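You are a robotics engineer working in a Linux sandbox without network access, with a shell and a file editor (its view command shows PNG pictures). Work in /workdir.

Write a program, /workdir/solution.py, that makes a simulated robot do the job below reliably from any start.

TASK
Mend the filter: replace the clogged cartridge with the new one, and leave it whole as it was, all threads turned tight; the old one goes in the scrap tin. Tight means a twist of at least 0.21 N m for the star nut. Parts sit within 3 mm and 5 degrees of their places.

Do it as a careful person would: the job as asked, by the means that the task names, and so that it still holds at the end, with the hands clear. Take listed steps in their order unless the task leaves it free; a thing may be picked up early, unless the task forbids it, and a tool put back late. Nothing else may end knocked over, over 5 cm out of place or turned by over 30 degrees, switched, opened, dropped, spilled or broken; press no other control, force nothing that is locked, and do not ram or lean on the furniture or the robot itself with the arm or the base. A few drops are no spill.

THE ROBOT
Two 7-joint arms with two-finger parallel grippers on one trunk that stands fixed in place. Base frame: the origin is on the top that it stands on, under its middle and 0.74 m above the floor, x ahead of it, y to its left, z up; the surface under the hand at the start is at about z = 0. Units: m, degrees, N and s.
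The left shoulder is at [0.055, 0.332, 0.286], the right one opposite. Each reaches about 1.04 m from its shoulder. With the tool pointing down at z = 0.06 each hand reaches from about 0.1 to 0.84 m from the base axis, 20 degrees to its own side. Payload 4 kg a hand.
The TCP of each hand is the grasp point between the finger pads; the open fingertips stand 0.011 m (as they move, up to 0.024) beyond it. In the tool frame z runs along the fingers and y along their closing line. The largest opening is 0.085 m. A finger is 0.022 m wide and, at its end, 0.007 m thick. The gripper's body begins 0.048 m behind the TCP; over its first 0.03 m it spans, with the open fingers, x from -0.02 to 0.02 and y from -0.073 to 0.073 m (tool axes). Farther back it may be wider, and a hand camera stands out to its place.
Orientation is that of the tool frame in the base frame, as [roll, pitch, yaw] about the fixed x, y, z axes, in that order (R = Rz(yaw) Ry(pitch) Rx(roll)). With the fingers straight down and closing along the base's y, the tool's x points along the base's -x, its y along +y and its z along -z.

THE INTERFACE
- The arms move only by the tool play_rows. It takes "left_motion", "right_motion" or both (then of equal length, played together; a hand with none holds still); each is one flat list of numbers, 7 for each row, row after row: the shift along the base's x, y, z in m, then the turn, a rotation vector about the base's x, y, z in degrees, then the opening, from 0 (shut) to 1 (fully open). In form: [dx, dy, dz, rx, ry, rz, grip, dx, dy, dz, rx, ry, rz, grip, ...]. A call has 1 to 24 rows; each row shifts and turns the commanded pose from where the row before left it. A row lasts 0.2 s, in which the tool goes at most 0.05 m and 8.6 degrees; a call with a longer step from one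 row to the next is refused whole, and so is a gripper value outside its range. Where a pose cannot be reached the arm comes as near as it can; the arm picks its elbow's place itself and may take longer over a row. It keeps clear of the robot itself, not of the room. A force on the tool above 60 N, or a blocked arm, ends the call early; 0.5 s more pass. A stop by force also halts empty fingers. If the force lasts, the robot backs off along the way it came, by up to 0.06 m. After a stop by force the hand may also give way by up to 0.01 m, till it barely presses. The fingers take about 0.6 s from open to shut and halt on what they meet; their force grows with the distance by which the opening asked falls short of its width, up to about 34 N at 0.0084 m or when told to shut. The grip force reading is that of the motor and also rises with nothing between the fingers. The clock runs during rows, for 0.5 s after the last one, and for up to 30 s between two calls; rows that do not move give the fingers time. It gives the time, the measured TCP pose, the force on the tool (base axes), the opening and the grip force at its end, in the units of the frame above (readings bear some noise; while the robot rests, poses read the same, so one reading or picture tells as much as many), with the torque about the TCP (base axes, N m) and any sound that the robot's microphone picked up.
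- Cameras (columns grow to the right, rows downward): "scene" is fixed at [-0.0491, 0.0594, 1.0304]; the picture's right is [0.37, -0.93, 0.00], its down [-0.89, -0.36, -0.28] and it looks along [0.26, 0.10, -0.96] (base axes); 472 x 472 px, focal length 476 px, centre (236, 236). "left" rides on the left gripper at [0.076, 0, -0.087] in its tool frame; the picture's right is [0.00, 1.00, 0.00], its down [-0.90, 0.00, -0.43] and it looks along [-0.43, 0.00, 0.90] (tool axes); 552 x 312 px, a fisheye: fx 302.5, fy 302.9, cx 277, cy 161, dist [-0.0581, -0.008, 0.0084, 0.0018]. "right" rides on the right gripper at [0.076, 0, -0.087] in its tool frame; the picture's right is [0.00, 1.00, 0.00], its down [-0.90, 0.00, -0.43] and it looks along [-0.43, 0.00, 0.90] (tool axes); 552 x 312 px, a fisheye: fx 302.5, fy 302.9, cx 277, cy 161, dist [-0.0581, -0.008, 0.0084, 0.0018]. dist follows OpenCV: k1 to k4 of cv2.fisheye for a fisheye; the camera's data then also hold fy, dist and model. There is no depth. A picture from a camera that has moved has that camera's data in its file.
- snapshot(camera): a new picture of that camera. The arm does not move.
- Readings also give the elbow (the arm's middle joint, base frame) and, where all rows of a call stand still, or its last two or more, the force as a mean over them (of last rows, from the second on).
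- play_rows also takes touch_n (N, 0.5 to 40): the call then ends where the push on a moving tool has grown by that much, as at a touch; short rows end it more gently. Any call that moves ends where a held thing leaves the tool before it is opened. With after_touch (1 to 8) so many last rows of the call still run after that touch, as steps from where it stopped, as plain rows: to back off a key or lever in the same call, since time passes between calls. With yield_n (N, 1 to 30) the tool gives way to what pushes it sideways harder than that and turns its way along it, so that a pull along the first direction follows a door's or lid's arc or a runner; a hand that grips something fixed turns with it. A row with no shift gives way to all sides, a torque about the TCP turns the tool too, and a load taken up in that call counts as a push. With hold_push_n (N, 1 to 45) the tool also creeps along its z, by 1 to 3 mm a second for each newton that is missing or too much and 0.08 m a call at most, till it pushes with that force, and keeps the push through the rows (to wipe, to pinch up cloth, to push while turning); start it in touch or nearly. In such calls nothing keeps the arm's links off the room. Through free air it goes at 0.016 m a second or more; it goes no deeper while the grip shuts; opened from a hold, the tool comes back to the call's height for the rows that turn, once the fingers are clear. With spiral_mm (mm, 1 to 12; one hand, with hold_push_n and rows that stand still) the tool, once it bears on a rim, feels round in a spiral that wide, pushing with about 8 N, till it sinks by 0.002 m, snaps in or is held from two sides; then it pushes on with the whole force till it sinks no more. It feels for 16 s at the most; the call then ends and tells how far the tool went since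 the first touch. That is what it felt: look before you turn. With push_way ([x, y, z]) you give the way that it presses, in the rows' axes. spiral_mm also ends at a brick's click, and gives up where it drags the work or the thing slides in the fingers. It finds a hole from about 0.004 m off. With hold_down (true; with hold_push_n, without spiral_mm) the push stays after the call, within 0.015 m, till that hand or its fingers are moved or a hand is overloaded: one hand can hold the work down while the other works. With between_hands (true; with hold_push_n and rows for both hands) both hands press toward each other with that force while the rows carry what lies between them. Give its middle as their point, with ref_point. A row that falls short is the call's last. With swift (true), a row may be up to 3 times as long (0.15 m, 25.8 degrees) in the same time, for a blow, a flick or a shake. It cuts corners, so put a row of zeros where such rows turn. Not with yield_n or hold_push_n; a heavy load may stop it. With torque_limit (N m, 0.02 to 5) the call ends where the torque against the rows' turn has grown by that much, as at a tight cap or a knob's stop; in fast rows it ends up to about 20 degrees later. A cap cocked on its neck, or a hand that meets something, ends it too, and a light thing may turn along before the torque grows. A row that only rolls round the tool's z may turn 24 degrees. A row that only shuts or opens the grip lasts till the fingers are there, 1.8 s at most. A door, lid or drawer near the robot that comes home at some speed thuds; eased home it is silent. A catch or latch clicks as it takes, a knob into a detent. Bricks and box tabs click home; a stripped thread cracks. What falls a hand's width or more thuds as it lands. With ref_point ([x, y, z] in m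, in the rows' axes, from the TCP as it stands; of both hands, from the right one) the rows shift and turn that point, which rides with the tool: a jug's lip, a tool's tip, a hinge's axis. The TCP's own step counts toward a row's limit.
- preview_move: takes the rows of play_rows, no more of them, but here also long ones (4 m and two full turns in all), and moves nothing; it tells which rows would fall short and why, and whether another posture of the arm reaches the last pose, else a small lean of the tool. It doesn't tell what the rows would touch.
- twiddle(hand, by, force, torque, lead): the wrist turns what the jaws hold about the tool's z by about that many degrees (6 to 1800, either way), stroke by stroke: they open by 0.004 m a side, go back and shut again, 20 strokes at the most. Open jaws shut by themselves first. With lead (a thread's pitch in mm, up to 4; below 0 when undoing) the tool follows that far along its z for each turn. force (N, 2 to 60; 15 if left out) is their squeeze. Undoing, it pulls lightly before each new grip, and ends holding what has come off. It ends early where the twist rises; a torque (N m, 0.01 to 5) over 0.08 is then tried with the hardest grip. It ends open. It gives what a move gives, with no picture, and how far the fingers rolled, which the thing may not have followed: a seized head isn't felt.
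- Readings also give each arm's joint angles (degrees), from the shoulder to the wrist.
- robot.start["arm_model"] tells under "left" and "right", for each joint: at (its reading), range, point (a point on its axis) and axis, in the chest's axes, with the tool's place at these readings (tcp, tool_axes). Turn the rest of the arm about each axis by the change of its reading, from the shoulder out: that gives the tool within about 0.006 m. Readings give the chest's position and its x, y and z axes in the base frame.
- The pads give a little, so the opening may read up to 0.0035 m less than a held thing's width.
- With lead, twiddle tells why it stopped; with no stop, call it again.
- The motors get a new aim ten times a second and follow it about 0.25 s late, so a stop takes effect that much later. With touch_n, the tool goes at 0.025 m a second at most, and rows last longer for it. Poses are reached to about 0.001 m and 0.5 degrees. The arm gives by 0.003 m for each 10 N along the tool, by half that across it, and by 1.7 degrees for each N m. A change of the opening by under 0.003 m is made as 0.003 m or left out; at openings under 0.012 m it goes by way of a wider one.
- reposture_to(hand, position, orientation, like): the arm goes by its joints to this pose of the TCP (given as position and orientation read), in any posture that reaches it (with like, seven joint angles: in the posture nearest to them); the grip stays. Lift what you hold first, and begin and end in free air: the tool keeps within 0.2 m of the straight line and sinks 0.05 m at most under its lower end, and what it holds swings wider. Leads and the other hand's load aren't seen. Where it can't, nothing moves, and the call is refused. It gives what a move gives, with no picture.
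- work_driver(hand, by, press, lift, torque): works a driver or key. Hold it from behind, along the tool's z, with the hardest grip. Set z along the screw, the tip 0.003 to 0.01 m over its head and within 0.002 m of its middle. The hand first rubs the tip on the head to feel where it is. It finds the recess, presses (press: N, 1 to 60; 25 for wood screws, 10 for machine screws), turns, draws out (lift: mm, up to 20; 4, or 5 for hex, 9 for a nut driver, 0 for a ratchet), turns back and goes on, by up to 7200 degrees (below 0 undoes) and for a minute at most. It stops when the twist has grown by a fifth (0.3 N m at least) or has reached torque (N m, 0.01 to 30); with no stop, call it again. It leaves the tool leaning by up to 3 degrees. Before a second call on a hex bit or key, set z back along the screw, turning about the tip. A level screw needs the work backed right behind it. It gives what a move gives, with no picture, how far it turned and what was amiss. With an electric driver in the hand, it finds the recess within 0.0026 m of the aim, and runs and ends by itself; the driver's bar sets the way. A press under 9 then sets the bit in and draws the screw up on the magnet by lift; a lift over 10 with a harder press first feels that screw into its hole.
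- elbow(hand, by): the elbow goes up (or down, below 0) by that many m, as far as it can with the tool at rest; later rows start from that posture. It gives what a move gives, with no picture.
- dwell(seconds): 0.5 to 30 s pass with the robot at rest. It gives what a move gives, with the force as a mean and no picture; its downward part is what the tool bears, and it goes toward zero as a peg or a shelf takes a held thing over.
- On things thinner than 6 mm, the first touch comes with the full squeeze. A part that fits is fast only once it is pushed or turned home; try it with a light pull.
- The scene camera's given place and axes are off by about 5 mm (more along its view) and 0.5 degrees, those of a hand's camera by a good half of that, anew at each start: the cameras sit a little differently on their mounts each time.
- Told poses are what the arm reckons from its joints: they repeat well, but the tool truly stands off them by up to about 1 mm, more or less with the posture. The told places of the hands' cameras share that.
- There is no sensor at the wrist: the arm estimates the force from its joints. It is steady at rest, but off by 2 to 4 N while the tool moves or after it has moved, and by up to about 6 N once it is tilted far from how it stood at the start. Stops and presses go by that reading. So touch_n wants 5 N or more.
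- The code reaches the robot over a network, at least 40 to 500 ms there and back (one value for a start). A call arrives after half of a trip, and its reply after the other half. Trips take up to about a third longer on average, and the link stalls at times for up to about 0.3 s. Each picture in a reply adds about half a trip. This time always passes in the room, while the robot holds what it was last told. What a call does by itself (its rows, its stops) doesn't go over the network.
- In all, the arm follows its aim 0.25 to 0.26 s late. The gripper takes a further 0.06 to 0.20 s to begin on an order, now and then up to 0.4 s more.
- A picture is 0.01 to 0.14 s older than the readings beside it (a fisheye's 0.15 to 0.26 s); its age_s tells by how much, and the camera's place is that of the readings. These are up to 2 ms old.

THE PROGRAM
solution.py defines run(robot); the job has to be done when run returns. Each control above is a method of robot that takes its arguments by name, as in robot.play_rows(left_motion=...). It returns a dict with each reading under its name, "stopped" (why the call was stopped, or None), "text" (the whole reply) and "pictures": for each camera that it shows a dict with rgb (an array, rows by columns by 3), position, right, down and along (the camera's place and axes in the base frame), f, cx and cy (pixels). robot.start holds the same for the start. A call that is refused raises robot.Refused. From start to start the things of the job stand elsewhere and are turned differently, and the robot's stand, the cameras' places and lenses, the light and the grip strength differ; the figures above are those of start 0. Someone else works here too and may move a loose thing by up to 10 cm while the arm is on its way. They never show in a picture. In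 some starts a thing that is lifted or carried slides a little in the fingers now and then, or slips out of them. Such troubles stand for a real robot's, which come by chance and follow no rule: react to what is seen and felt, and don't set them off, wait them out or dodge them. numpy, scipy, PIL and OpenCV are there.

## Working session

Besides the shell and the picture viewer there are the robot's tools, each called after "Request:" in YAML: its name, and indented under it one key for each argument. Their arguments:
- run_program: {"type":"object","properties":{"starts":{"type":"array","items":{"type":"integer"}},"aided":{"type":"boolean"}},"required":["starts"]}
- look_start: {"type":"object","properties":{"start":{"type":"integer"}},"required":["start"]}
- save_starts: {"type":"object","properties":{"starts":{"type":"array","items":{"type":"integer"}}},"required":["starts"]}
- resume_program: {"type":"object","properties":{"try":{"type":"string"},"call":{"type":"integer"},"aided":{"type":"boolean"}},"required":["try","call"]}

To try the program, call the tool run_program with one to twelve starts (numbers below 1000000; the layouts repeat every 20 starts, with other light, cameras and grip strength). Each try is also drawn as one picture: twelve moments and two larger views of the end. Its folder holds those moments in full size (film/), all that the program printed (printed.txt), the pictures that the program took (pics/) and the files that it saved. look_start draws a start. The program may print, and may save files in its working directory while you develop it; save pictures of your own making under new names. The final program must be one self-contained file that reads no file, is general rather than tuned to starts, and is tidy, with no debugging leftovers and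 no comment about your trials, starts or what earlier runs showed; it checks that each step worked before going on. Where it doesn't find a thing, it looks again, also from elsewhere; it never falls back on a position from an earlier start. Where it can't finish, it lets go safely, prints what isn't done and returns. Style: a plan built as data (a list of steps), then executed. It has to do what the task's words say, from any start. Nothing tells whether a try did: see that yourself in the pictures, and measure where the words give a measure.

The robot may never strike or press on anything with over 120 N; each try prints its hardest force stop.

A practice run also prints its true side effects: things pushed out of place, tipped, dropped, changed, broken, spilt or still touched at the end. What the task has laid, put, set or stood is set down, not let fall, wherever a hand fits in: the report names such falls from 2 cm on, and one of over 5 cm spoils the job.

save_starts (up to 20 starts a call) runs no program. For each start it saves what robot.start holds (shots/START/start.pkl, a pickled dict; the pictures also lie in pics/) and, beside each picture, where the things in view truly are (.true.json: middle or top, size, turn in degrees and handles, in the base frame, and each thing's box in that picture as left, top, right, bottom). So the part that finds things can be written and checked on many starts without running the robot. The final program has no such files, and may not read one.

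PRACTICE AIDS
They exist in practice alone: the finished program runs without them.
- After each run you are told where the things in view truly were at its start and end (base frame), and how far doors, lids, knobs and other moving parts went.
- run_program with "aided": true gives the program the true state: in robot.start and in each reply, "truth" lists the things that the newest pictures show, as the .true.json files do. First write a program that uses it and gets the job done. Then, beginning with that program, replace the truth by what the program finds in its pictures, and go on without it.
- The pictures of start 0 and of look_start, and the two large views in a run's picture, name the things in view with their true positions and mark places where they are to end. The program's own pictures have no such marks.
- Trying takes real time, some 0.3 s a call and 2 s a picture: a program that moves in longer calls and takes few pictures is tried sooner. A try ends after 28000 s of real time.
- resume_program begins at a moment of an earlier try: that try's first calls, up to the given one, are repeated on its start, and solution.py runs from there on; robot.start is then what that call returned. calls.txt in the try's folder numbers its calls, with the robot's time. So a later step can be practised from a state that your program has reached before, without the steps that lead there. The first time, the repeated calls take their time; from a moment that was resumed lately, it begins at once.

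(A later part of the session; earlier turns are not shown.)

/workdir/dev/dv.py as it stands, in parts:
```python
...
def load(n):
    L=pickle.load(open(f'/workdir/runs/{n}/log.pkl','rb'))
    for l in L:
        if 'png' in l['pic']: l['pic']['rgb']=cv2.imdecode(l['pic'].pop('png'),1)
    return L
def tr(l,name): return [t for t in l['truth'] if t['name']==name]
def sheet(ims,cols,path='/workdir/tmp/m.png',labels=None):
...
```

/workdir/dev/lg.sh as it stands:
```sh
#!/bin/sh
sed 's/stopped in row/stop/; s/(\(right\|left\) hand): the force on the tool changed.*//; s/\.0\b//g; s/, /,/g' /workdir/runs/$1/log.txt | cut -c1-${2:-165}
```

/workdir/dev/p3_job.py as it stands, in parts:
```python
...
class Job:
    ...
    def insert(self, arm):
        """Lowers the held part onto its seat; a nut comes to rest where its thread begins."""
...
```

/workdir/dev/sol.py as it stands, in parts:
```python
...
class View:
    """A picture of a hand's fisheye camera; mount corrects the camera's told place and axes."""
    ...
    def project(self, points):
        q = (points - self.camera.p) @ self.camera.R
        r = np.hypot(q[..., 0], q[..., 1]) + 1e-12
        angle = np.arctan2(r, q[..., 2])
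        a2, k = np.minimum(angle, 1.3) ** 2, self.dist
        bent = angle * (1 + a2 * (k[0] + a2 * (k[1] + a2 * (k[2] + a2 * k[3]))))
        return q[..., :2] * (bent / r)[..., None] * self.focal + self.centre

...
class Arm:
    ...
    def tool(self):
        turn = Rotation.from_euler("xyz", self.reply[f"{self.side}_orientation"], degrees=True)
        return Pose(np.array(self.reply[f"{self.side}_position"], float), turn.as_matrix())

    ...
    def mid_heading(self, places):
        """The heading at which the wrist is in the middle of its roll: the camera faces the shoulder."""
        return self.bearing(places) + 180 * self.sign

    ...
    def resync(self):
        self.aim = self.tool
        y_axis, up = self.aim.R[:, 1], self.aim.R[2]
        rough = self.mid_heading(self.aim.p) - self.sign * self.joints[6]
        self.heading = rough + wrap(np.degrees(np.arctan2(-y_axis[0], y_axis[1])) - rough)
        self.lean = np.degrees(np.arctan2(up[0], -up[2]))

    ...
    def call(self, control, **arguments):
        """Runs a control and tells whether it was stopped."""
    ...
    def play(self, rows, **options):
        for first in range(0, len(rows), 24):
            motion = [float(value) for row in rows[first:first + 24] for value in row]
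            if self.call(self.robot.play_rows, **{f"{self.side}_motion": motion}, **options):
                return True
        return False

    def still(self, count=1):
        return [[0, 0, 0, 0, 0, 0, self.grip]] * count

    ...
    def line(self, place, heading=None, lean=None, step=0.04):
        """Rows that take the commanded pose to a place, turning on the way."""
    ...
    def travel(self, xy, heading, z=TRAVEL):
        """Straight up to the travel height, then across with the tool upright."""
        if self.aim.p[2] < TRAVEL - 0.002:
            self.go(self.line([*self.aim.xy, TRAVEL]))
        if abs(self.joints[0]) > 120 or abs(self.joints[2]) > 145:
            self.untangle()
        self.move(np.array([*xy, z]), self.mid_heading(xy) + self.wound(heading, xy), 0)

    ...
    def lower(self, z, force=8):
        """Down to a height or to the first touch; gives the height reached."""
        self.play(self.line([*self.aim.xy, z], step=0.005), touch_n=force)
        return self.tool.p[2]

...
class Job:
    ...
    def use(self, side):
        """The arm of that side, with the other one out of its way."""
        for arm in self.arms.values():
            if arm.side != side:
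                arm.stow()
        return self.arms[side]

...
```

Request:
run_program:
  starts: [40,41,42,43,44,45,46,47,48,49,50,52]
  aided: true

```text
start 40: the program ran to its end; ended at 956 s after 398 calls; force stops 0; side effects: none; picture: runs/017_start40/film.png
truly, at the start (base frame, m): new cartridge middle [0.204, -0.147, 0.049], turned -167.0 degrees; clear sleeve middle [0.31, 0.05, 0.087], turned -90.0 degrees; filter head middle [0.31, 0.05, 0.155], turned -90.0 degrees; star nut middle [0.31, 0.108, 0.163], turned -90.0 degrees; star nut middle [0.31, -0.008, 0.163], turned -90.0 degrees; clogged cartridge middle [0.31, 0.05, 0.087], turned -90.0 degrees; flt scrap top [0.232, 0.348, 0.004], turned -53.0 degrees; wine filter leaflet middle [0.535, 0.167, 0.133], turned -103.0 degrees; scrap tin middle [0.232, 0.348, 0.02], turned -53.0 degrees
truly, at the end (base frame, m): new cartridge middle [0.31, 0.051, 0.087], turned -136.0 degrees; clear sleeve middle [0.31, 0.05, 0.087], turned -64.0 degrees; filter head middle [0.31, 0.051, 0.156], turned -90.0 degrees; star nut middle [0.31, 0.108, 0.163], turned 22.0 degrees; star nut middle [0.31, -0.008, 0.163], turned 39.0 degrees; clogged cartridge middle [0.23, 0.343, 0.053], turned 0.0 degrees; flt scrap top [0.232, 0.348, 0.004], turned -53.0 degrees; scrap tin middle [0.232, 0.348, 0.02], turned -53.0 degrees
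put the clogged cartridge in the scrap tin: the left arm fell short of its aim
The filter is mended.

start 41: the program ran to its end; ended at 939 s after 377 calls; force stops 0; side effects: none; picture: runs/017_start41/film.png
truly, at the start (base frame, m): new cartridge middle [0.236, -0.272, 0.049], turned 19.0 degrees; clear sleeve middle [0.36, 0.0, 0.087], turned -90.0 degrees; filter head middle [0.36, 0.0, 0.155], turned -90.0 degrees; star nut middle [0.36, 0.058, 0.163], turned -90.0 degrees; star nut middle [0.36, -0.058, 0.163], turned -90.0 degrees; clogged cartridge middle [0.36, 0.0, 0.087], turned -90.0 degrees; flt scrap top [0.287, 0.247, 0.004], turned -60.0 degrees; wine filter leaflet middle [0.579, 0.065, 0.133], turned -84.0 degrees; scrap tin middle [0.287, 0.247, 0.02], turned -60.0 degrees
truly, at the end (base frame, m): new cartridge middle [0.36, 0.0, 0.087], turned 79.0 degrees; clear sleeve middle [0.36, 0.0, 0.087], turned -90.0 degrees; filter head middle [0.36, 0.0, 0.156], turned -91.0 degrees; star nut middle [0.36, 0.058, 0.163], turned 124.0 degrees; star nut middle [0.36, -0.058, 0.163], turned -38.0 degrees; clogged cartridge middle [0.293, 0.236, 0.053], turned -120.0 degrees; flt scrap top [0.287, 0.247, 0.004], turned -60.0 degrees
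The filter is mended.

start 42: the program ran to its end; ended at 1065 s after 379 calls; force stops 0; side effects: none; picture: runs/017_start42/film.png
truly, at the start (base frame, m): new cartridge middle [0.23, -0.132, 0.049], turned -53.0 degrees; clear sleeve middle [0.36, 0.0, 0.087], turned -90.0 degrees; filter head middle [0.36, 0.0, 0.155], turned -90.0 degrees; star nut middle [0.36, 0.058, 0.163], turned -90.0 degrees; star nut middle [0.36, -0.058, 0.163], turned -90.0 degrees; clogged cartridge middle [0.36, 0.0, 0.087], turned -90.0 degrees; flt scrap top [0.27, 0.265, 0.004], turned -129.0 degrees; wine filter leaflet middle [0.627, -0.107, 0.133], turned -88.0 degrees
truly, at the end (base frame, m): new cartridge middle [0.36, 0.0, 0.087], turned -23.0 degrees; clear sleeve middle [0.36, 0.0, 0.087], turned -90.0 degrees; filter head middle [0.359, 0.001, 0.156], turned -90.0 degrees; star nut middle [0.36, 0.058, 0.163], turned 3.0 degrees; star nut middle [0.36, -0.058, 0.163], turned 35.0 degrees; clogged cartridge middle [0.259, 0.249, 0.053], turned -120.0 degrees; flt scrap top [0.27, 0.265, 0.004], turned -129.0 degrees
The filter is mended.

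start 43: the program ran to its end; ended at 995 s after 402 calls; force stops 0; side effects: none; picture: runs/017_start43/film.png
truly, at the start (base frame, m): new cartridge middle [0.206, -0.194, 0.049], turned 177.0 degrees; clear sleeve middle [0.31, -0.1, 0.087], turned -90.0 degrees; filter head middle [0.31, -0.1, 0.155], turned -90.0 degrees; star nut middle [0.31, -0.042, 0.163], turned -90.0 degrees; star nut middle [0.31, -0.158, 0.163], turned -90.0 degrees; clogged cartridge middle [0.31, -0.1, 0.087], turned -90.0 degrees; flt scrap top [0.209, 0.219, 0.004], turned -87.0 degrees; wine filter leaflet middle [0.53, -0.091, 0.133], turned -78.0 degrees
truly, at the end (base frame, m): new cartridge middle [0.309, -0.1, 0.087], turned 118.0 degrees; clear sleeve middle [0.31, -0.1, 0.087], turned -60.0 degrees; filter head middle [0.31, -0.1, 0.156], turned -91.0 degrees; star nut middle [0.31, -0.042, 0.163], turned 121.0 degrees; star nut middle [0.31, -0.158, 0.163], turned 7.0 degrees; clogged cartridge middle [0.212, 0.218, 0.053], turned -90.0 degrees; flt scrap top [0.209, 0.219, 0.004], turned -87.0 degrees
fit the head: the head slipped out of the fingers
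The filter is mended.

start 44: the program ran to its end; ended at 612 s after 341 calls; force stops 0; side effects: none; picture: runs/017_start44/film.png
truly, at the start (base frame, m): new cartridge middle [0.453, 0.032, 0.049], turned 68.0 degrees; clear sleeve middle [0.36, -0.05, 0.087], turned -90.0 degrees; filter head middle [0.36, -0.05, 0.155], turned -90.0 degrees; star nut middle [0.36, 0.008, 0.163], turned -90.0 degrees; star nut middle [0.36, -0.108, 0.163], turned -90.0 degrees; clogged cartridge middle [0.36, -0.05, 0.087], turned -90.0 degrees; flt scrap top [0.261, 0.27, 0.004], turned -60.0 degrees; scrap tin middle [0.261, 0.27, 0.02], turned -60.0 degrees; wine filter leaflet middle [0.614, -0.068, 0.133], turned -88.0 degrees
truly, at the end (base frame, m): new cartridge middle [0.401, 0.075, 0.02], turned 51.0 degrees; clear sleeve middle [0.221, -0.02, 0.055], turned -120.0 degrees; filter head middle [0.445, -0.371, 0.019], turned 180.0 degrees; star nut middle [0.395, -0.245, 0.009], turned -53.0 degrees; star nut middle [0.369, 0.134, 0.009], turned 55.0 degrees; clogged cartridge middle [0.271, 0.248, 0.053], turned -90.0 degrees; flt scrap top [0.261, 0.27, 0.004], turned -60.0 degrees; wine filter leaflet middle [0.614, -0.068, 0.133], turned -88.0 degrees; scrap tin middle [0.261, 0.27, 0.02], turned -60.0 degrees
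fit the new cartridge: the new cartridge slipped out of the fingers
fit the new cartridge: the new cartridge could not be approached
fit the new cartridge: the new cartridge could not be approached
fit the new cartridge: the new cartridge could not be approached
Not done: fit the new cartridge; fit the sleeve; fit the head; fit the

start 45: the program ran to its end; ended at 469 s after 205 calls; force stops 0; side effects: flt old is still touched; picture: runs/017_start45/film.png
truly, at the start (base frame, m): new cartridge middle [0.37, -0.118, 0.049], turned 159.0 degrees; clear sleeve middle [0.36, 0.1, 0.087], turned -90.0 degrees; filter head middle [0.36, 0.1, 0.155], turned -90.0 degrees; star nut middle [0.36, 0.158, 0.163], turned -90.0 degrees; star nut middle [0.36, 0.042, 0.163], turned -90.0 degrees; clogged cartridge middle [0.36, 0.1, 0.087], turned -90.0 degrees; flt scrap top [0.29, 0.448, 0.004], turned -101.0 degrees; wine filter leaflet middle [0.586, 0.195, 0.133], turned -83.0 degrees; scrap tin middle [0.29, 0.448, 0.02], turned -101.0 degrees
truly, at the end (base frame, m): new cartridge middle [0.37, -0.118, 0.049], turned 159.0 degrees; clear sleeve middle [0.422, -0.344, 0.055], turned -180.0 degrees; filter head middle [0.471, -0.219, 0.019], turned -180.0 degrees; star nut middle [0.243, -0.046, 0.009], turned 143.0 degrees; star nut middle [0.495, -0.09, 0.009], turned -30.0 degrees; clogged cartridge middle [0.359, 0.1, 0.307], turned -38.0 degrees; flt scrap top [0.29, 0.448, 0.004], turned -101.0 degrees; wine filter leaflet middle [0.586, 0.195, 0.133], turned -83.0 degrees
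put the clogged cartridge in the scrap tin: the left arm refused a move: it found no way there; nothing moved
put the clogged cartridge in the scrap tin: the left arm refused a move: it found no way there; nothing moved
put the clogged cartridge in the scrap tin: the left arm refused a move: it found no way there; nothing moved
put the clogged cartridge in the scrap tin: the left arm refused a move: it found no way there; nothing moved
Not done: put the clogged cartridge in the scrap tin; fit the new cart

start 46: the program ran to its end; ended at 2104 s after 588 calls; force stops 1, the hardest at 60 N; side effects: none; picture: runs/017_start46/film.png
truly, at the start (base frame, m): new cartridge middle [0.357, -0.335, 0.049], turned 169.0 degrees; clear sleeve middle [0.36, 0.0, 0.087], turned -90.0 degrees; filter head middle [0.36, 0.0, 0.155], turned -90.0 degrees; star nut middle [0.36, 0.058, 0.163], turned -90.0 degrees; star nut middle [0.36, -0.058, 0.163], turned -90.0 degrees; clogged cartridge middle [0.36, 0.0, 0.087], turned -90.0 degrees; flt scrap top [0.344, 0.192, 0.004], turned -77.0 degrees; wine filter leaflet middle [0.601, 0.075, 0.133], turned -95.0 degrees; scrap tin middle [0.344, 0.192, 0.02], turned -77.0 degrees
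truly, at the end (base frame, m): new cartridge middle [0.36, 0.001, 0.087], turned -102.0 degrees; clear sleeve middle [0.36, 0.0, 0.087], turned -82.0 degrees; filter head middle [0.36, 0.0, 0.156], turned -90.0 degrees; star nut middle [0.36, 0.058, 0.164], turned 33.0 degrees; star nut middle [0.36, -0.057, 0.163], turned -83.0 degrees; clogged cartridge middle [0.348, 0.188, 0.053], turned -119.0 degrees; flt scrap top [0.344, 0.192, 0.004], turned -77.0 degrees; wine filter leaflet middle [0.601, 0.075, 0.133], turned -95.0 degrees; scrap tin middle [0.344, 0.192, 0.02], turned -77.0 degrees
take the right star nut off: the right star nut slipped out of the fingers
fit the right star nut: the right star nut is no longer between the fingers
tighten the right star nut: the right star nut did not come tight on the head
tighten the right star nut: the right star nut did not come tight on the head
tighten the right star nut: the right star nut did not come tight on the head
tighten the right star nut: the right star nut did not come tight on the head
Not done: tighten the right star nut; tighten the left star nut; tight

start 47: the program ran to its end; ended at 1022 s after 391 calls; force stops 0; side effects: none; picture: runs/017_start47/film.png
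truly, at the start (base frame, m): new cartridge middle [0.443, -0.251, 0.049], turned -138.0 degrees; clear sleeve middle [0.31, 0.05, 0.087], turned -90.0 degrees; filter head middle [0.31, 0.05, 0.155], turned -90.0 degrees; star nut middle [0.31, 0.108, 0.163], turned -90.0 degrees; star nut middle [0.31, -0.008, 0.163], turned -90.0 degrees; clogged cartridge middle [0.31, 0.05, 0.087], turned -90.0 degrees; flt scrap top [0.312, 0.308, 0.004], turned -75.0 degrees; wine filter leaflet middle [0.544, 0.176, 0.133], turned -93.0 degrees; scrap tin middle [0.312, 0.308, 0.02], turned -75.0 degrees
truly, at the end (base frame, m): new cartridge middle [0.31, 0.05, 0.087], turned -48.0 degrees; clear sleeve middle [0.31, 0.05, 0.087], turned -90.0 degrees; filter head middle [0.31, 0.051, 0.156], turned -90.0 degrees; star nut middle [0.31, 0.108, 0.163], turned 24.0 degrees; star nut middle [0.31, -0.008, 0.163], turned 1.0 degrees; clogged cartridge middle [0.313, 0.303, 0.053], turned 0.0 degrees; flt scrap top [0.312, 0.308, 0.004], turned -75.0 degrees; scrap tin middle [0.312, 0.308, 0.02], turned -75.0 degrees
put the clogged cartridge in the scrap tin: the fingers met something at the clogged cartridge
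The filter is mended.

start 48: the program ran to its end; ended at 892 s after 385 calls; force stops 0; side effects: none; picture: runs/017_start48/film.png
truly, at the start (base frame, m): new cartridge middle [0.224, -0.165, 0.049], turned 146.0 degrees; clear sleeve middle [0.36, -0.1, 0.087], turned -90.0 degrees; filter head middle [0.36, -0.1, 0.155], turned -90.0 degrees; star nut middle [0.36, -0.042, 0.163], turned -90.0 degrees; star nut middle [0.36, -0.158, 0.163], turned -90.0 degrees; clogged cartridge middle [0.36, -0.1, 0.087], turned -90.0 degrees; flt scrap top [0.473, 0.244, 0.004], turned -103.0 degrees; wine filter leaflet middle [0.561, -0.208, 0.133], turned -81.0 degrees; scrap tin middle [0.473, 0.244, 0.02], turned -103.0 degrees
truly, at the end (base frame, m): new cartridge middle [0.36, -0.1, 0.087], turned 116.0 degrees; clear sleeve middle [0.36, -0.1, 0.087], turned -90.0 degrees; filter head middle [0.36, -0.1, 0.156], turned -90.0 degrees; star nut middle [0.36, -0.042, 0.163], turned 170.0 degrees; star nut middle [0.36, -0.158, 0.163], turned -24.0 degrees; clogged cartridge middle [0.48, 0.251, 0.053], turned -1.0 degrees; flt scrap top [0.473, 0.244, 0.004], turned -103.0 degrees
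The filter is mended.

start 49: the program ran to its end; ended at 471 s after 202 calls; force stops 0; side effects: flt old is still touched; picture: runs/017_start49/film.png
truly, at the start (base frame, m): new cartridge middle [0.297, -0.189, 0.049], turned 128.0 degrees; clear sleeve middle [0.36, 0.05, 0.087], turned -90.0 degrees; filter head middle [0.36, 0.05, 0.155], turned -90.0 degrees; star nut middle [0.36, 0.108, 0.163], turned -90.0 degrees; star nut middle [0.36, -0.008, 0.163], turned -90.0 degrees; clogged cartridge middle [0.36, 0.05, 0.087], turned -90.0 degrees; flt scrap top [0.297, 0.388, 0.004], turned -88.0 degrees; scrap tin middle [0.297, 0.388, 0.02], turned -88.0 degrees
truly, at the end (base frame, m): new cartridge middle [0.297, -0.189, 0.049], turned 128.0 degrees; clear sleeve middle [0.221, 0.03, 0.055], turned -120.0 degrees; filter head middle [0.419, -0.272, 0.019], turned -179.0 degrees; star nut middle [0.496, -0.146, 0.009], turned -29.0 degrees; star nut middle [0.397, -0.144, 0.009], turned -24.0 degrees; clogged cartridge middle [0.361, 0.051, 0.306], turned -43.0 degrees; flt scrap top [0.297, 0.388, 0.004], turned -88.0 degrees; wine filter leaflet middle [0.619, 0.168, 0.133], turned -90.0 degrees
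put the clogged cartridge in the scrap tin: the left arm refused a move: it found no way there; nothing moved
put the clogged cartridge in the scrap tin: the left arm refused a move: it found no way there; nothing moved
put the clogged cartridge in the scrap tin: the left arm refused a move: it found no way there; nothing moved
put the clogged cartridge in the scrap tin: the left arm refused a move: it found no way there; nothing moved
Not done: put the clogged cartridge in the scrap tin; fit the new cart

start 50: the program ran to its end; ended at 892 s after 392 calls; force stops 0; side effects: none; picture: runs/017_start50/film.png
truly, at the start (base frame, m): new cartridge middle [0.377, -0.256, 0.049], turned -162.0 degrees; clear sleeve middle [0.36, -0.1, 0.087], turned -90.0 degrees; filter head middle [0.36, -0.1, 0.155], turned -90.0 degrees; star nut middle [0.36, -0.042, 0.163], turned -90.0 degrees; star nut middle [0.36, -0.158, 0.163], turned -90.0 degrees; clogged cartridge middle [0.36, -0.1, 0.087], turned -90.0 degrees; flt scrap top [0.304, 0.224, 0.004], turned -65.0 degrees; wine filter leaflet middle [0.585, -0.174, 0.133], turned -101.0 degrees; scrap tin middle [0.304, 0.224, 0.02], turned -65.0 degrees
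truly, at the end (base frame, m): new cartridge middle [0.359, -0.1, 0.087], turned -42.0 degrees; clear sleeve middle [0.36, -0.1, 0.087], turned -39.0 degrees; filter head middle [0.36, -0.1, 0.156], turned -91.0 degrees; star nut middle [0.36, -0.042, 0.163], turned 163.0 degrees; star nut middle [0.36, -0.158, 0.163], turned -21.0 degrees; clogged cartridge middle [0.306, 0.22, 0.053], turned -120.0 degrees; flt scrap top [0.304, 0.224, 0.004], turned -65.0 degrees
The filter is mended.

start 52: the program ran to its end; ended at 1004 s after 398 calls; force stops 0; side effects: none; picture: runs/017_start52/film.png
truly, at the start (base frame, m): new cartridge middle [0.209, 0.073, 0.049], turned 171.0 degrees; clear sleeve middle [0.31, 0.1, 0.087], turned -90.0 degrees; filter head middle [0.31, 0.1, 0.155], turned -90.0 degrees; star nut middle [0.31, 0.158, 0.163], turned -90.0 degrees; star nut middle [0.31, 0.042, 0.163], turned -90.0 degrees; clogged cartridge middle [0.31, 0.1, 0.087], turned -90.0 degrees; flt scrap top [0.227, 0.355, 0.004], turned -107.0 degrees; wine filter leaflet middle [0.516, 0.116, 0.133], turned -90.0 degrees; scrap tin middle [0.227, 0.355, 0.02], turned -107.0 degrees
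truly, at the end (base frame, m): new cartridge middle [0.309, 0.1, 0.087], turned 142.0 degrees; clear sleeve middle [0.31, 0.1, 0.087], turned -60.0 degrees; filter head middle [0.31, 0.101, 0.156], turned -90.0 degrees; star nut middle [0.31, 0.158, 0.163], turned 17.0 degrees; star nut middle [0.31, 0.042, 0.163], turned -31.0 degrees; clogged cartridge middle [0.229, 0.346, 0.053], turned 0.0 degrees; flt scrap top [0.227, 0.355, 0.004], turned -107.0 degrees; scrap tin middle [0.227, 0.355, 0.02], turned -107.0 degrees
put the clogged cartridge in the scrap tin: the fingers met something at the clogged cartridge
The filter is mended.
```

```bash
cd /workdir; grep -h "^END" runs/017_*/log.txt | cut -c1-100; sh dev/lg.sh 017_start46 150 | grep -n "" | sed -n '6,32p'; echo ...; sh dev/lg.sh 017_start46 150 | grep -v "torque_limit.*w 0.0[23][0-9]* *$" | sed -n '/no longer/,$p' | head -48
```

```text
END 398 calls 955.5 s; cpu 21 elbow y,z 0.5481 0.4959 q1 175.4
END 377 calls 939.0 s; cpu 21 elbow y,z 0.3998 0.506 q1 94.2
END 379 calls 1064.4 s; cpu 21 elbow y,z 0.469 0.4939 q1 94.6
END 402 calls 994.9 s; cpu 23 elbow y,z 0.56 0.4859 q1 160.1
END 341 calls 611.6 s; cpu 25 elbow y,z 0.453 0.487 q1 94.1
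END 201 calls 468.6 s; cpu 17 elbow y,z 0.5368 0.483 q1 168.0
END 588 calls 2104.0 s; cpu 26 elbow y,z 0.5239 0.4761 q1 95.2
END 391 calls 1021.8 s; cpu 21 elbow y,z 0.3881 0.489 q1 104.9
END 385 calls 892.3 s; cpu 22 elbow y,z 0.521 0.4701 q1 97.8
END 198 calls 471.0 s; cpu 16 elbow y,z 0.562 0.5079 q1 175.2
END 392 calls 892.1 s; cpu 22 elbow y,z 0.4801 0.489 q1 95.3
END 398 calls 1004.0 s; cpu 21 elbow y,z 0.5401 0.486 q1 175.5
6:find_loose_things [] #45 105s
7:  loose [345,196,0] [357,-337,0]
8:take ['right star nut'] #45 105s
9:  grasp right 270 0
10:  sight[16] right star nut True [0.64] [360,-58,154] err [0.1,0,0] tilt 0/0
11:  sight[17] right star nut True [0.7] [360,-58,154] err [0.1,-0.3,0] tilt 0/0
12:   #57 124s r {'touch_n': 10} [359.8,-58.3,184] F [-0.6,0.9,1.3] Tz 0.09 w 0.0504  
13:unscrew ['right','right star nut'] #58 124s
14:  hold[19] [0.67,0.68,0.68] [4,0.5,28] lean -0.2 err [-0.3,0.4,0.9] tilt 1/0.1
15:set_down ['right'] #83 223s
16:  release [395,-195,0] 210
17:   #84 227s r {} [381.5,-129.9,311.3] F [-1.8,0.2,1.8] Tz 0.02 w 0 stop 13 (right hand): the held thing left the tool; the commanded pose is now the m
18:TROUBLE #84 227s the right star nut slipped out of the fingers
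19:free_hands [] #84 227s
20:take ['right star nut'] #84 227s
21:hunt ['right star nut'] #84 227s
22:  hunted right star nut False [241,-128,0] err [4.2,0.3,0] tilt 180/0
23:  grasp right 0 0
24:  sight[21] right star nut True [0.75,0.75,0.28,0.37] [235,-129,0] err [-2.2,-1,0] tilt 180/0
25:  sight[22] right star nut True [0.68,0.68,0.24,0.32,0.19,0.21,0.22] [235,-129,0] err [-1.9,-0.6,0] tilt 180/0
26:   #95 245s r {'touch_n': 10} [236,-128.5,26.6] F [-0.8,-0.2,2.3] Tz 0.07 w 0.0504  
27:  hold[24] [0.39,0.44,0.58] [-2.8,-0.2,28.8] lean 23.6 err [-2.4,-0.4,-2.8] tilt 180/23.8
28:set_down ['right'] #99 250s
29:  release [420,-170,0] 240
30:  hold[25] [0.53,0.54,0.51] [-3.1,0.1,28.8] lean 23.6 err [1.1,1.4,-2.4] tilt 180/23.3
31:  sight[25] new cartridge False [0.23,0.23,0.15] [357,-337,0] err [0,-1.8,-0.5] tilt 0/0
32:  sight[25] scrap tin False [0] [345,196,0] 
...
TROUBLE #328 683s the right star nut is no longer between the fingers
free_hands [] #328 683s
take ['right star nut'] #329 687s
  grasp right 180 0
  sight[74] right star nut True [0.03,0.79,0.48,0.27,0.34] [436,-119,0] err [2.5,-0.5,0] tilt 180/0
  grasp right 150 0
  sight[75] right star nut True [0.78,0.78,0.49,0.3,0.35,0.19,0.25] [437,-119,0] err [2.7,-0.8,0] tilt 180/0
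  sight[76] right star nut True [0.64,0.64,0.29,0.38,0.24,0.19,0.19] [436,-119,0] err [1.5,-0.7,0] tilt 180/0
   #343 702s r {'touch_n': 10} [435.6,-119.4,27.7] F [0.5,1.9,1.6] Tz 0.11 w 0.0504  
  hold[78] [0.41,0.46,0.55] [4.1,0.6,26.9] lean -14.4 err [2.8,-2.2,-0.3] tilt 180/14.8
insert ['right'] #347 707s
  hold[79] [0.52,0.52,0.52] [3.9,0.2,26.9] lean -14.4 err [-0,2.9,0.1] tilt 180/15
   #355 718s r {'touch_n': 8} [360.4,-55.1,195.8] F [-1.2,0.6,2] Tz 0.11 w 0.03 stop 5 
  land 7.7
   #356 726s r {'hold_push_n': 8,'spiral_mm': 5,'push_way': [0,0,-1]} [361.1,-52.4,180.6] F [0.7,0.2,1] Tz -0.04 w 0.03 stop 2 (right hand): it sank a
   #357 726s r {'touch_n': 8} [361,-52.2,182.8] F [0.8,0.1,0.1] Tz -0.03 w 0.03  
  land -5.3
run_down ['right','right star nut'] #358 728s
   #361 740s r {'torque_limit': 0.45} [359.8,-57.5,190.2] F [-1.5,-1.5,7.7] Tz 0.15 w 0.0176  
   #363 752s r {'torque_limit': 0.45} [360.5,-57.3,190.3] F [-0.2,0.8,8.8] Tz 0.35 w 0.0176  
   #365 765s r {'torque_limit': 0.45} [359.6,-58.1,190.2] F [-1.7,-1.2,11.7] Tz 0.08 w 0.0176  
tighten ['right star nut'] #373 799s
   #378 810s r {'touch_n': 10} [360.4,-58.5,182.7] F [-1.2,0.9,1.6] Tz 0.09 w 0.0433  
   #379 859s twiddle None 720 5 [359.3,-58.5,182] [82,28,57,107,-28,59,-132]
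   #380 920s twiddle None 720 5 [360.1,-58.1,183.1] [76,25,47,107,-22,56,-137]
   #381 980s twiddle None 720 5 [361,-59.6,186.4] [75,24,46,108,-22,56,-138]
   #382 1014s twiddle the grip shut on nothing 240 2 [360.8,-59.2,190.5] [63,21,29,107,-13,54,-27]
take ['right star nut'] #385 1017s
  grasp right 270 0
  sight[81] right star nut True [0.71] [360,-58,148] err [0.1,-0.3,-5.9] tilt 180/0
  sight[82] right star nut True [0.68] [360,-59,148] err [0.1,-1.2,-5.9] tilt 180/0
   #394 1028s r {'touch_n': 10} [359.9,-59.5,175.6] F [1.2,-0.2,-0.1] Tz 0.18 w 0.0504  
unscrew ['right','right star nut'] #395 1028s
  hold[84] [0.48,0.48,0.45] [-0.5,0.8,28] lean 0.1 err [-0.7,0.1,-5] tilt 180/0.2
insert ['right'] #399 1040s
  hold[85] [0.52,0.39,0.48] [-0.9,-0.3,28] lean 0.1 err [-0.1,-0.1,-4.8] tilt 180/0.2
   #407 1051s r {'touch_n': 8} [359.3,-56.7,184] F [0.1,2.5,1.1] Tz 0.07 w 0.0296  
  land -5
run_down ['right','right star nut'] #408 1053s
   #411 1065s r {'torque_limit': 0.45} [360.6,-58.6,190.2] F [-3.7,-1,8.8] Tz 0.07 w 0.0181  
   #413 1072s r {'torque_limit': 0.45} [360.3,-56.9,190.2] F [0.5,-0.8,3.1] Tz -0.04 w 0.0176 stop 2 (right hand): the force on the tool passed its li
TROUBLE #415 1075s the right star nut did not come tight on the head
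free_hands [] #415 1075s
tighten ['right star nut'] #416 1077s
   #420 1086s r {'touch_n': 10} [359.5,-58.9,181.7] F [0.1,0.7,0] Tz 0.05 w 0.0437  
   #421 1138s twiddle None 720 5 [359.7,-59.2,183.9] [75,25,47,107,-22,57,-137]
   #422 1199s twiddle None 720 5 [360.9,-58.4,184.7] [75,25,46,106,-21,57,-138]
   #423 1259s twiddle None 720 5 [360.5,-58.2,185.8] [75,25,46,107,-21,57,-138]
```

```bash
cd /workdir && sh dev/lg.sh 017_start44 150 | grep -B9 -A14 "slipped" ; echo; sh dev/lg.sh 017_start43 150 | grep -B2 -A6 "slipped"; echo;  sh dev/lg.sh 017_start47 150 | grep -B5 -A8 "met some"; echo; sh dev/lg.sh 017_start40 150 | grep -B7 -A8 "fell short"; grep -h reposture runs/017_*/log.txt | cut -c1-120 | head -20
```

```text
   #202 460s r {'touch_n': 8} [270.8,247.8,105.5] F [-0.7,0.3,-1.6] Tz 0 w 0.04 stop 6 
  land 5
  sight[46] clogged cartridge True [0.86,0.85,0.16,0.14] [271,248,4] err [-0.1,-0.1,-0.5] tilt 0/0
take ['new cartridge'] #205 464s
  grasp right 210 0
  sight[47] new cartridge True [0.87,0.87,0.66,0.29,0.29,0.3] [454,31,0] err [0.6,-0.6,-0.5] tilt 0/0
  sight[48] new cartridge True [0.85,0.85,0.45,0.27,0.27,0.28,0.25] [453,31,0] err [0.4,-0.9,-0.5] tilt 0/0
   #216 478s r {'touch_n': 10} [453.3,31.2,101.3] F [-1.3,0.4,0.1] Tz -0.08 w 0.07  
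   #219 482s r {} [453.3,30.5,296.6] F [-1.9,0.6,-1.4] Tz -0.03 w 0 stop 10 (right hand): the held thing left the tool; the commanded pose is now the 
TROUBLE #219 482s the new cartridge slipped out of the fingers
free_hands [] #219 482s
take ['new cartridge'] #220 484s
hunt ['new cartridge'] #220 484s
  hunted new cartridge False [382,-40,0] err [-19,-115.4,28.5] tilt 90/0
  grasp right 120 0
  sight[51] new cartridge True [0.23,0.72,0.4,0.33,0.35] [370,-59,0] err [-31,-134.4,28.5] tilt 90/0
  grasp right 240 0
  sight[52] new cartridge True [0.25,0.71,0.34,0.34,0.14,0.08,0.3] [367,-41,0] err [-33.6,-115.7,28.5] tilt 90/0
  grasp right 270 -15
  sight[53] new cartridge True [0.68,0.68,0.32,0.3,0.27,0.28,0.28] [361,-36,0] err [-39.5,-110.9,28.5] tilt 90/0
  sight[54] new cartridge False [0.2,0.41,0.37,0.3,0.31,0.27,0.26] [361,-36,0] err [-39.5,-110.9,28.5] tilt 90/0
  grasp right 270 0
  sight[55] new cartridge True [0.65,0.65,0.34,0.31,0.29,0.32,0.3] [360,-35,0] err [-40.9,-109.8,28.5] tilt 90/0
  sight[56] new cartridge False [0.34,0.39,0.38,0.32,0.28,0.28,0.24] [360,-35,0] err [-40.9,-109.8,28.5] tilt 90/0

   #262 588s r {'touch_n': 10} [394.9,-395.2,25.6] F [-2.8,1.7,0.4] Tz 0.14 w 0.0852  
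   #265 594s r {} [394.4,-394.8,310.1] F [-1.9,1.9,1.5] Tz 0.1 w 0.0116 stop 13 (right hand): the held thing left the tool; the commanded pose is now 
TROUBLE #265 594s the head slipped out of the fingers
free_hands [] #265 594s
take ['head'] #265 594s
hunt ['head'] #265 594s
  hunted head False [395,-406,0] err [-0.6,-0,-0.5] tilt 0/0 yaw -0.2
  grasp right 193 0
  sight[60] head True [0.82,0.82,0.41,0.4,0.29,0.28,0.36] [396,-406,0] err [0,0.1,-0.5] tilt 0/0 yaw -0.3

take ['clogged cartridge'] #178 483s
  grasp left 90 0
  sight[40] clogged cartridge True [0.83] [309,49,38] err [-0.7,-1,-0.5] tilt 0/0
  sight[41] clogged cartridge True [0.73] [310,49,38] err [-0.1,-0.9,-0.5] tilt 0/0
   #189 503s l {'touch_n': 10} [310,48.9,143.5] F [2.1,1.2,1.6] Tz 0.2 w 0.0704  
TROUBLE #189 503s the fingers met something at the clogged cartridge
free_hands [] #189 503s
take ['clogged cartridge'] #190 506s
  grasp left 90 0
  sight[42] clogged cartridge True [0.84] [309,49,38] err [-0.6,-1.2,-0.5] tilt 0/0
  sight[43] clogged cartridge True [0.72] [310,49,38] err [-0,-1,-0.5] tilt 0/0
   #201 520s l {'touch_n': 10} [309.6,48.8,142.7] F [0.5,0.6,0.7] Tz 0.1 w 0.0704  
  hold[45] [0.72,0.73,0.74] [-0.6,0.4,105.2] lean -0.1 err [-0.3,0.1,0.5] tilt 0/0
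set_down ['left'] #205 525s

   #174 431s r {'touch_n': 8} [395.3,-394.5,107.8] F [-1.2,-0.4,0.4] Tz 0.14 w 0.058 stop 6 
  land 4.7
  sight[39] sleeve True [0.86,0.86] [394,-393,0] err [-1,1.7,0] tilt 0/0
take ['clogged cartridge'] #177 435s
  grasp left 90 -15
  sight[40] clogged cartridge True [0.84] [309,51,38] err [-0.7,1.3,-0.5] tilt 0/0
  sight[41] clogged cartridge True [0.75] [309,51,38] err [-0.7,0.7,-0.5] tilt 0/0
TROUBLE #185 447s the left arm fell short of its aim
free_hands [] #185 447s
take ['clogged cartridge'] #186 450s
  grasp left 90 -15
   #188 457s reposture_to None None None [311.1,51.1,359.5] [57,8,11,88,-2,84,2]
  sight[42] clogged cartridge True [0.79] [309,51,38] err [-0.6,0.8,-0.5] tilt 0/0
  sight[43] clogged cartridge True [0.76] [310,51,38] err [-0.3,0.9,-0.5] tilt 0/0
   #197 468s l {'touch_n': 10} [310.1,48,140] F [-1,1.3,2.6] Tz 0.11 w 0.0704  
  hold[45] [0.75,0.78,0.76] [23.1,0.2,99.6] lean -15.4 err [0.3,1.9,0.3] tilt 0/0.1
   #9 29s reposture_to None None None [239.7, 140.1, 359.7] [45.0, -7.0, -1.0, 103.0, 0.0, 84.0, 0.0]
   #188 457s reposture_to None None None [311.1, 51.1, 359.5] [57.0, 8.0, 11.0, 88.0, -2.0, 84.0, 2.0]
   #373 896s reposture_to None None None [310.0, -157.8, 360.0] [38.0, -1.0, 4.0, 98.0, 0.0, 83.0, -0.0]
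   #10 34s reposture_to None None None [239.7, 139.9, 360.2] [45.0, -7.0, -1.0, 103.0, -0.0, 84.0, 0.0]
   #9 30s reposture_to None None None [240.4, 139.9, 360.3] [44.0, -7.0, -2.0, 103.0, -0.0, 84.0, 1.0]
   #192 489s reposture_to None None None [309.5, 94.6, 360.0] [46.0, 4.0, 3.0, 92.0, 0.0, 83.0, 0.0]
```

```bash
cd /workdir && cat > tmp/a.py <<'E'
import sys; sys.path.insert(0,'/workdir/dev')
from dv import *
ims=[];lab=[]
for n,name,I,r in (('017_start44','new cartridge',(50,51,52,54,56),0.075),('017_start46','star nut',(21,22,23,24,82),0.03)):
    L=load(n)
    for i in I:
        l=L[i]; v=View(l['pic'],l['mount']); T=[t for t in tr(l,name) if t['tilt']>30]
        if not T: continue
        c=np.array(T[0]['centre']); u=v.project(c); R=r/np.linalg.norm(c-v.camera.p)*302
        M=np.float32([[125/R,0,125-u[0]*125/R],[0,125/R,125-u[1]*125/R]])
        ims.append(cv2.warpAffine((255*(l['pic']['rgb']/255.)**0.7).astype(np.uint8),M,(250,250),flags=cv2.INTER_CUBIC)); lab.append(i)
    print(T[0])
sheet(ims,5,labels=lab)
E
python tmp/a.py; grep -h SOUND runs/017_*/log.txt | cut -c1-100 | head
```

```text
{'name': 'new cartridge', 'centre': [0.401, 0.075, 0.02], 'size': [0.04, 0.04, 0.097], 'yaw': 51.0, 'tilt': 90, 'foot_top_z': [-0.004, 0.043]}
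{'name': 'star nut', 'centre': [0.36, -0.058, 0.163], 'size': [0.03, 0.03, 0.018], 'yaw': -33.0, 'tilt': 180, 'foot_top_z': [0.154, 0.172]}
```

View /workdir/tmp/m.png

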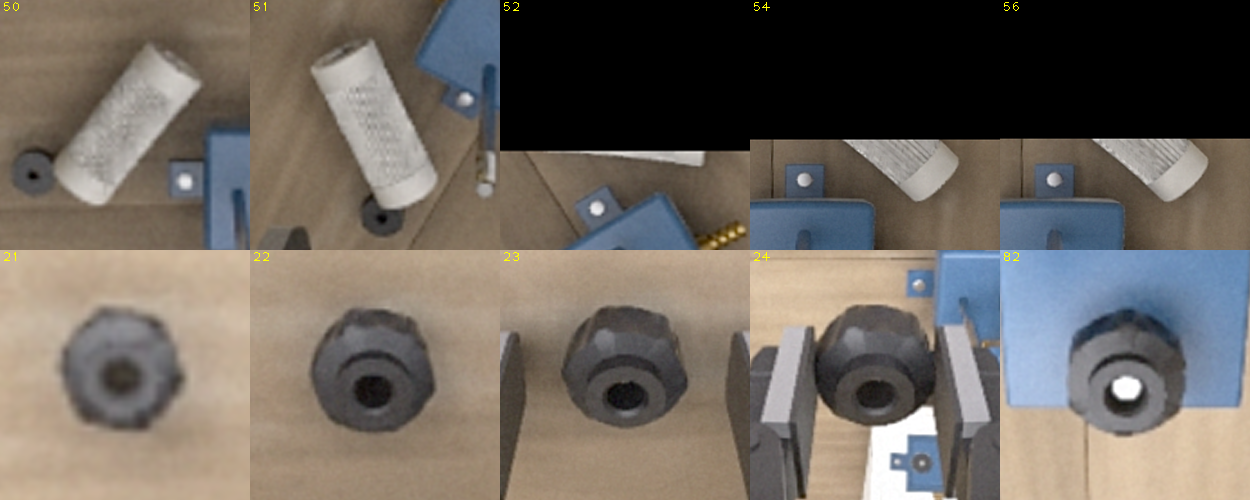

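```bash
cd /workdir && python - <<'E'
import sys; sys.path.insert(0,'/workdir/dev')
from dv import *
L=load('017_start44'); 
im=[cv2.resize(L[i]['pic']['rgb'],None,fx=1.2,fy=1.2,interpolation=cv2.INTER_CUBIC) for i in (47,49)]
sheet(im,2,'/workdir/tmp/n.png')
E
```

```text
(no output)
```

View /workdir/tmp/n.png

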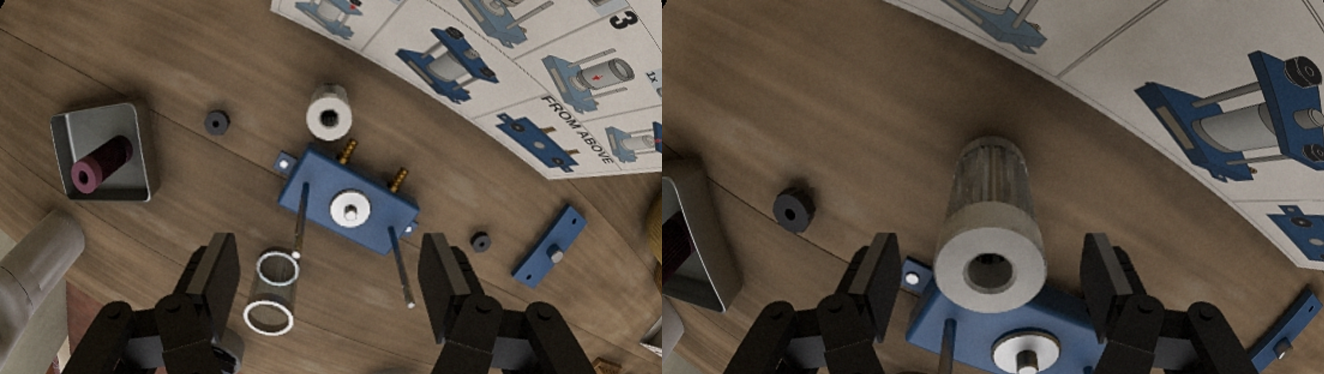

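```bash
cd /workdir && sh dev/lg.sh 017_start45 130 | grep -A9 "take \['clogged" | head -12; cat > dev/t1.py <<'E'


def run(robot):
    J=Job(robot); F=open('log.txt','w')
    def show(a,tag=''):
        r=a.reply; print(tag,np.round(a.tool.p,3),'err %.0f'%(1000*np.linalg.norm(a.tool.p-a.aim.p)),'q',[round(x) for x in a.joints],np.round(r[a.side+'_elbow'],2),r['time_s'],(r['stopped'] or '')[:60],file=F,flush=True)
    a=J.arms['left']
    if robot.start['time_s']>10:
        show(a)
        for z,like in ((0.31,[40,15,0,90,0,75,-50]),(0.36,[40,15,0,90,0,75,-50]),(0.42,[40,15,0,90,0,75,-50])):
            a.play(a.line([*a.aim.xy,z])); show(a,'at')
            try: a.call(robot.reposture_to,hand='left',position=a.reply['left_position'],orientation=a.reply['left_orientation'],like=like); a.resync(); show(a,'rep'); break
            except Trouble as e: print(e,file=F)
        return
    a=J.use('right')
    r=robot.preview_move(right_motion=[0.5,0,0,0,0,0,1, 0,0,-0.2,0,0,0,1]); print({k:v for k,v in r.items() if k not in('truth',)},file=F)
    r=robot.preview_move(right_motion=[0,0,-0.02,0,0,0,1]); print({k:v for k,v in r.items() if k not in('truth',)},file=F)
    for xy,hs in (((0.42,-0.33),(0,-45,45,-90,90)),((0.5,-0.33),(0,45))):
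        for w in hs:
            try:
                a.travel(xy,a.mid_heading(xy)+w); a.play(a.line([*xy,0.2]))
                for lean,z in ((60,0.2),(60,0.14),(-30,0.14),(0,0.14)):
                    a.play(a.line([*xy,z],lean=lean)+a.still()); show(a,'%s w%d L%d'%(xy,w,lean))
                a.resync()
            except Trouble as e: print(e,file=F); a.resync()
E
cat dev/sol.py dev/t1.py > solution.py
```

```text
take ['clogged cartridge'] #181 440s
  grasp left 90 0
  sight[40] clogged cartridge True [0.81] [359,99,38] err [-0.7,-0.6,-0.5] tilt 0/0
  sight[41] clogged cartridge True [0.75] [360,99,38] err [-0.4,-1,-0.5] tilt 0/0
   #193 457s l {'touch_n': 10} [359.5,98.6,139.3] F [0.2,0.9,-1.7] Tz 0.11 w 0.0704  
  hold[43] [0.71,0.73,0.74] [0.5,1,101.6] lean -0.3 err [-1.2,-1.1,0.3] tilt 0/0.1
set_down ['left'] #197 462s
  release [287,437,4] 210
TROUBLE #198 464s the left arm refused a move: it found no way there; nothing moved
free_hands [] #198 464s
```

Request:
run_program:
  starts: [45]
  aided: true

```text
start 45: the program ran to its end; ended at 89 s after 42 calls; force stops 0; side effects: none; picture: runs/018_start45/film.png
truly, at the start (base frame, m): new cartridge middle [0.37, -0.118, 0.049], turned 159.0 degrees; clear sleeve middle [0.36, 0.1, 0.087], turned -90.0 degrees; filter head middle [0.36, 0.1, 0.155], turned -90.0 degrees; star nut middle [0.36, 0.158, 0.163], turned -90.0 degrees; star nut middle [0.36, 0.042, 0.163], turned -90.0 degrees; clogged cartridge middle [0.36, 0.1, 0.087], turned -90.0 degrees; flt scrap top [0.29, 0.448, 0.004], turned -101.0 degrees; wine filter leaflet middle [0.586, 0.195, 0.133], turned -83.0 degrees; scrap tin middle [0.29, 0.448, 0.02], turned -101.0 degrees
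truly, at the end (base frame, m): new cartridge middle [0.37, -0.118, 0.049], turned 159.0 degrees; clear sleeve middle [0.36, 0.1, 0.087], turned -90.0 degrees; filter head middle [0.36, 0.1, 0.155], turned -90.0 degrees; star nut middle [0.36, 0.158, 0.163], turned -90.0 degrees; star nut middle [0.36, 0.042, 0.163], turned -90.0 degrees; clogged cartridge middle [0.36, 0.1, 0.087], turned -90.0 degrees; flt scrap top [0.29, 0.448, 0.004], turned -101.0 degrees; straw wine flask middle [0.64, -0.46, 0.158], turned 120.0 degrees; scrap tin middle [0.29, 0.448, 0.02], turned -101.0 degrees; basket middle [0.62, -0.68, 0.036], turned 90.0 degrees
```

```bash
cd /workdir; cat runs/018_start45/log.txt | cut -c1-600; sed -n '183,188p' runs/017_start45/calls.txt | cut -c1-150
```

```text
{'stopped': None, 'text': 'right hand would fall short: row 1, 2 (row 1: joint 4, 6 at its end (1 is at the shoulder); short by 0.241 m and 0.0 degrees; no clear posture reaches the last pose from here)', 'right hand would fall short': 'row 1, 2 (row 1: joint 4, 6 at its end (1 is at the shoulder); short by 0.241 m and 0.0 degrees; no clear posture reaches the last pose from here)', 'pictures': {}}
{'stopped': None, 'text': 'every row is in reach', 'every row is in reach': '', 'pictures': {}}
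(0.42, -0.33) w0 L60 [ 0.42  -0.33   0.201] err 1 q [23, -2, 24, 145, 6, 1, -6] [ 0.05 -0.34  0.71] 16.8 
(0.42, -0.33) w0 L60 [ 0.42  -0.33   0.197] err 57 q [24, -1, 24, 146, 6, 0, -6] [ 0.06 -0.34  0.71] 18.1 
(0.42, -0.33) w0 L-30 [ 0.42  -0.33   0.197] err 57 q [11, 55, 24, 67, -9, 115, 13] [ 0.4  -0.27  0.52] 21.6 
(0.42, -0.33) w0 L0 [ 0.42  -0.33   0.197] err 57 q [17, 33, 27, 91, -11, 84, 12] [ 0.28 -0.27  0.64] 23.4 
(0.42, -0.33) w-45 L60 [ 0.421 -0.33   0.2  ] err 1 q [99, 53, 82, 143, 35, 8, -112] [0.02 0.01 0.53] 30.8 
(0.42, -0.33) w-45 L60 [ 0.42  -0.33   0.139] err 1 q [94, 65, 73, 144, 29, -1, -116] [0.04 0.05 0.45] 32.0 
(0.42, -0.33) w-45 L-30 [ 0.421 -0.33   0.14 ] err 1 q [-13, 37, 0, 96, -16, 74, -23] [ 0.3  -0.39  0.62] 35.7 
(0.42, -0.33) w-45 L0 [ 0.421 -0.33   0.14 ] err 1 q [4, 20, 6, 117, -3, 43, -41] [ 0.21 -0.32  0.68] 37.6 
(0.42, -0.33) w45 L60 [ 0.42 -0.33  0.2 ] err 0 q [-79, 34, -42, 140, -78, 39, 161] [ 0.1  -0.56  0.64] 46.9 
(0.42, -0.33) w45 L60 [ 0.421 -0.33   0.14 ] err 1 q [-93, 75, -75, 141, -79, -9, 170] [ 0.03 -0.73  0.4 ] 49.8 
(0.42, -0.33) w45 L-30 [ 0.42  -0.329  0.141] err 1 q [-22, 55, -65, 95, -132, -96, 168] [ 0.38 -0.47  0.53] 53.2 
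(0.42, -0.33) w45 L0 [ 0.42 -0.33  0.14] err 1 q [-49, 52, -84, 115, -124, -70, 167] [ 0.27 -0.59  0.55] 55.0 
(0.42, -0.33) w-90 L60 [ 0.421 -0.329  0.199] err 1 q [14, 46, -35, 104, -125, -100, 14] [ 0.35 -0.27  0.58] 65.2 
(0.42, -0.33) w-90 L60 [ 0.42  -0.33   0.139] err 1 q [15, 53, -34, 105, -122, -96, 8] [ 0.38 -0.25  0.54] 66.3 
(0.42, -0.33) w-90 L-30 [ 0.42  -0.33   0.139] err 1 q [-67, 56, -76, 112, -151, -53, 72] [ 0.18 -0.65  0.53] 69.8 
(0.42, -0.33) w-90 L0 [ 0.42  -0.329  0.139] err 1 q [-43, 36, -63, 115, -140, -54, 49] [ 0.23 -0.5   0.63] 71.5 
(0.42, -0.33) w90 L60 [ 0.418 -0.327  0.2  ] err 4 q [-46, 106, -150, 109, -114, -118, 175] [ 0.33 -0.63  0.17] 82.3 
(0.42, -0.33) w90 L60 [ 0.417 -0.326  0.191] err 51 q [-46, 108, -149, 110, -113, -117, 176] [ 0.33 -0.63  0.16] 83.0 
(0.42, -0.33) w90 L-30 [ 0.417 -0.326  0.191] err 51 q [0, 52, -59, 106, -119, -109, 162] [ 0.39 -0.34  0.55] 86.4 
(0.42, -0.33) w90 L0 [ 0.416 -0.326  0.191] err 51 q [-28, 45, -79, 110, -123, -90, 175] [ 0.32 -0.48  0.59] 88.2 
the right arm refused a move: row 1 steps farther than a row can; nothing moved
the right arm refused a move: row 1 steps farther than a row can; nothing moved
183 446.9 s play_rows
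184 448.1 s play_rows
185 449.1 s play_rows
186 449.1 s snapshot
187 450.8 s play_rows
188 450.9 s snapshot
```

```bash
cd /workdir && cat > dev/t1.py <<'E'


def run(robot):
    J=Job(robot); F=open('log.txt','w')
    def show(a,tag=''):
        r=a.reply; print(tag,np.round(a.tool.p,3),'err %.0f'%(1000*np.linalg.norm(a.tool.p-a.aim.p)),'q',[round(x) for x in a.joints],np.round(r[a.side+'_elbow'],2),r['time_s'],(r['stopped'] or '')[:20],file=F,flush=True)
    a=J.arms['left']
    if robot.start['time_s']>10:
        show(a)
        for z,like in ((0.31,[40,15,0,90,0,75,50]),(0.36,[40,15,0,90,0,75,50]),(0.42,[40,15,0,90,0,75,50])):
            a.play(a.line([*a.aim.xy,z])); show(a,'at')
            try: a.call(robot.reposture_to,hand='left',position=a.reply['left_position'],orientation=a.reply['left_orientation'],like=like); a.resync(); show(a,'rep'); break
            except Trouble as e: print(e,file=F)
        return
    a=J.use('right'); first=True
    for xy,hs in (((0.42,-0.28),(-90,-70,70,90)),((0.5,-0.25),(-90,)),((0.36,-0.28),(-90,))):
        for w in hs:
            try:
                a.travel(xy,a.mid_heading(xy)+w); a.play(a.line([*xy,0.14]))
                for lean,z in ((35,0.14),(35,0.035),(35,0.14),(-60 if w<0 else -20,0.14),(-60 if w<0 else -20,0.09)):
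                    a.play(a.line([*xy,z],lean=lean)+a.still())
                    if z<0.1: show(a,'%s w%d L%d'%(xy,w,lean))
                if first:
                    for lean in (-60,-50,-70):
                        a.play(a.line([*xy,0.1],lean=lean)+a.still()); a.lower(0.02,6); show(a,'touch %d'%lean)
                    first=False
                a.play(a.line([*xy,0.14])+a.line([*xy,0.14],lean=0)+a.still()); show(a,'back'); a.resync()
            except Trouble as e: print(e,file=F); a.resync()
E
cat dev/sol.py dev/t1.py > solution.py
```

```text
(no output)
```

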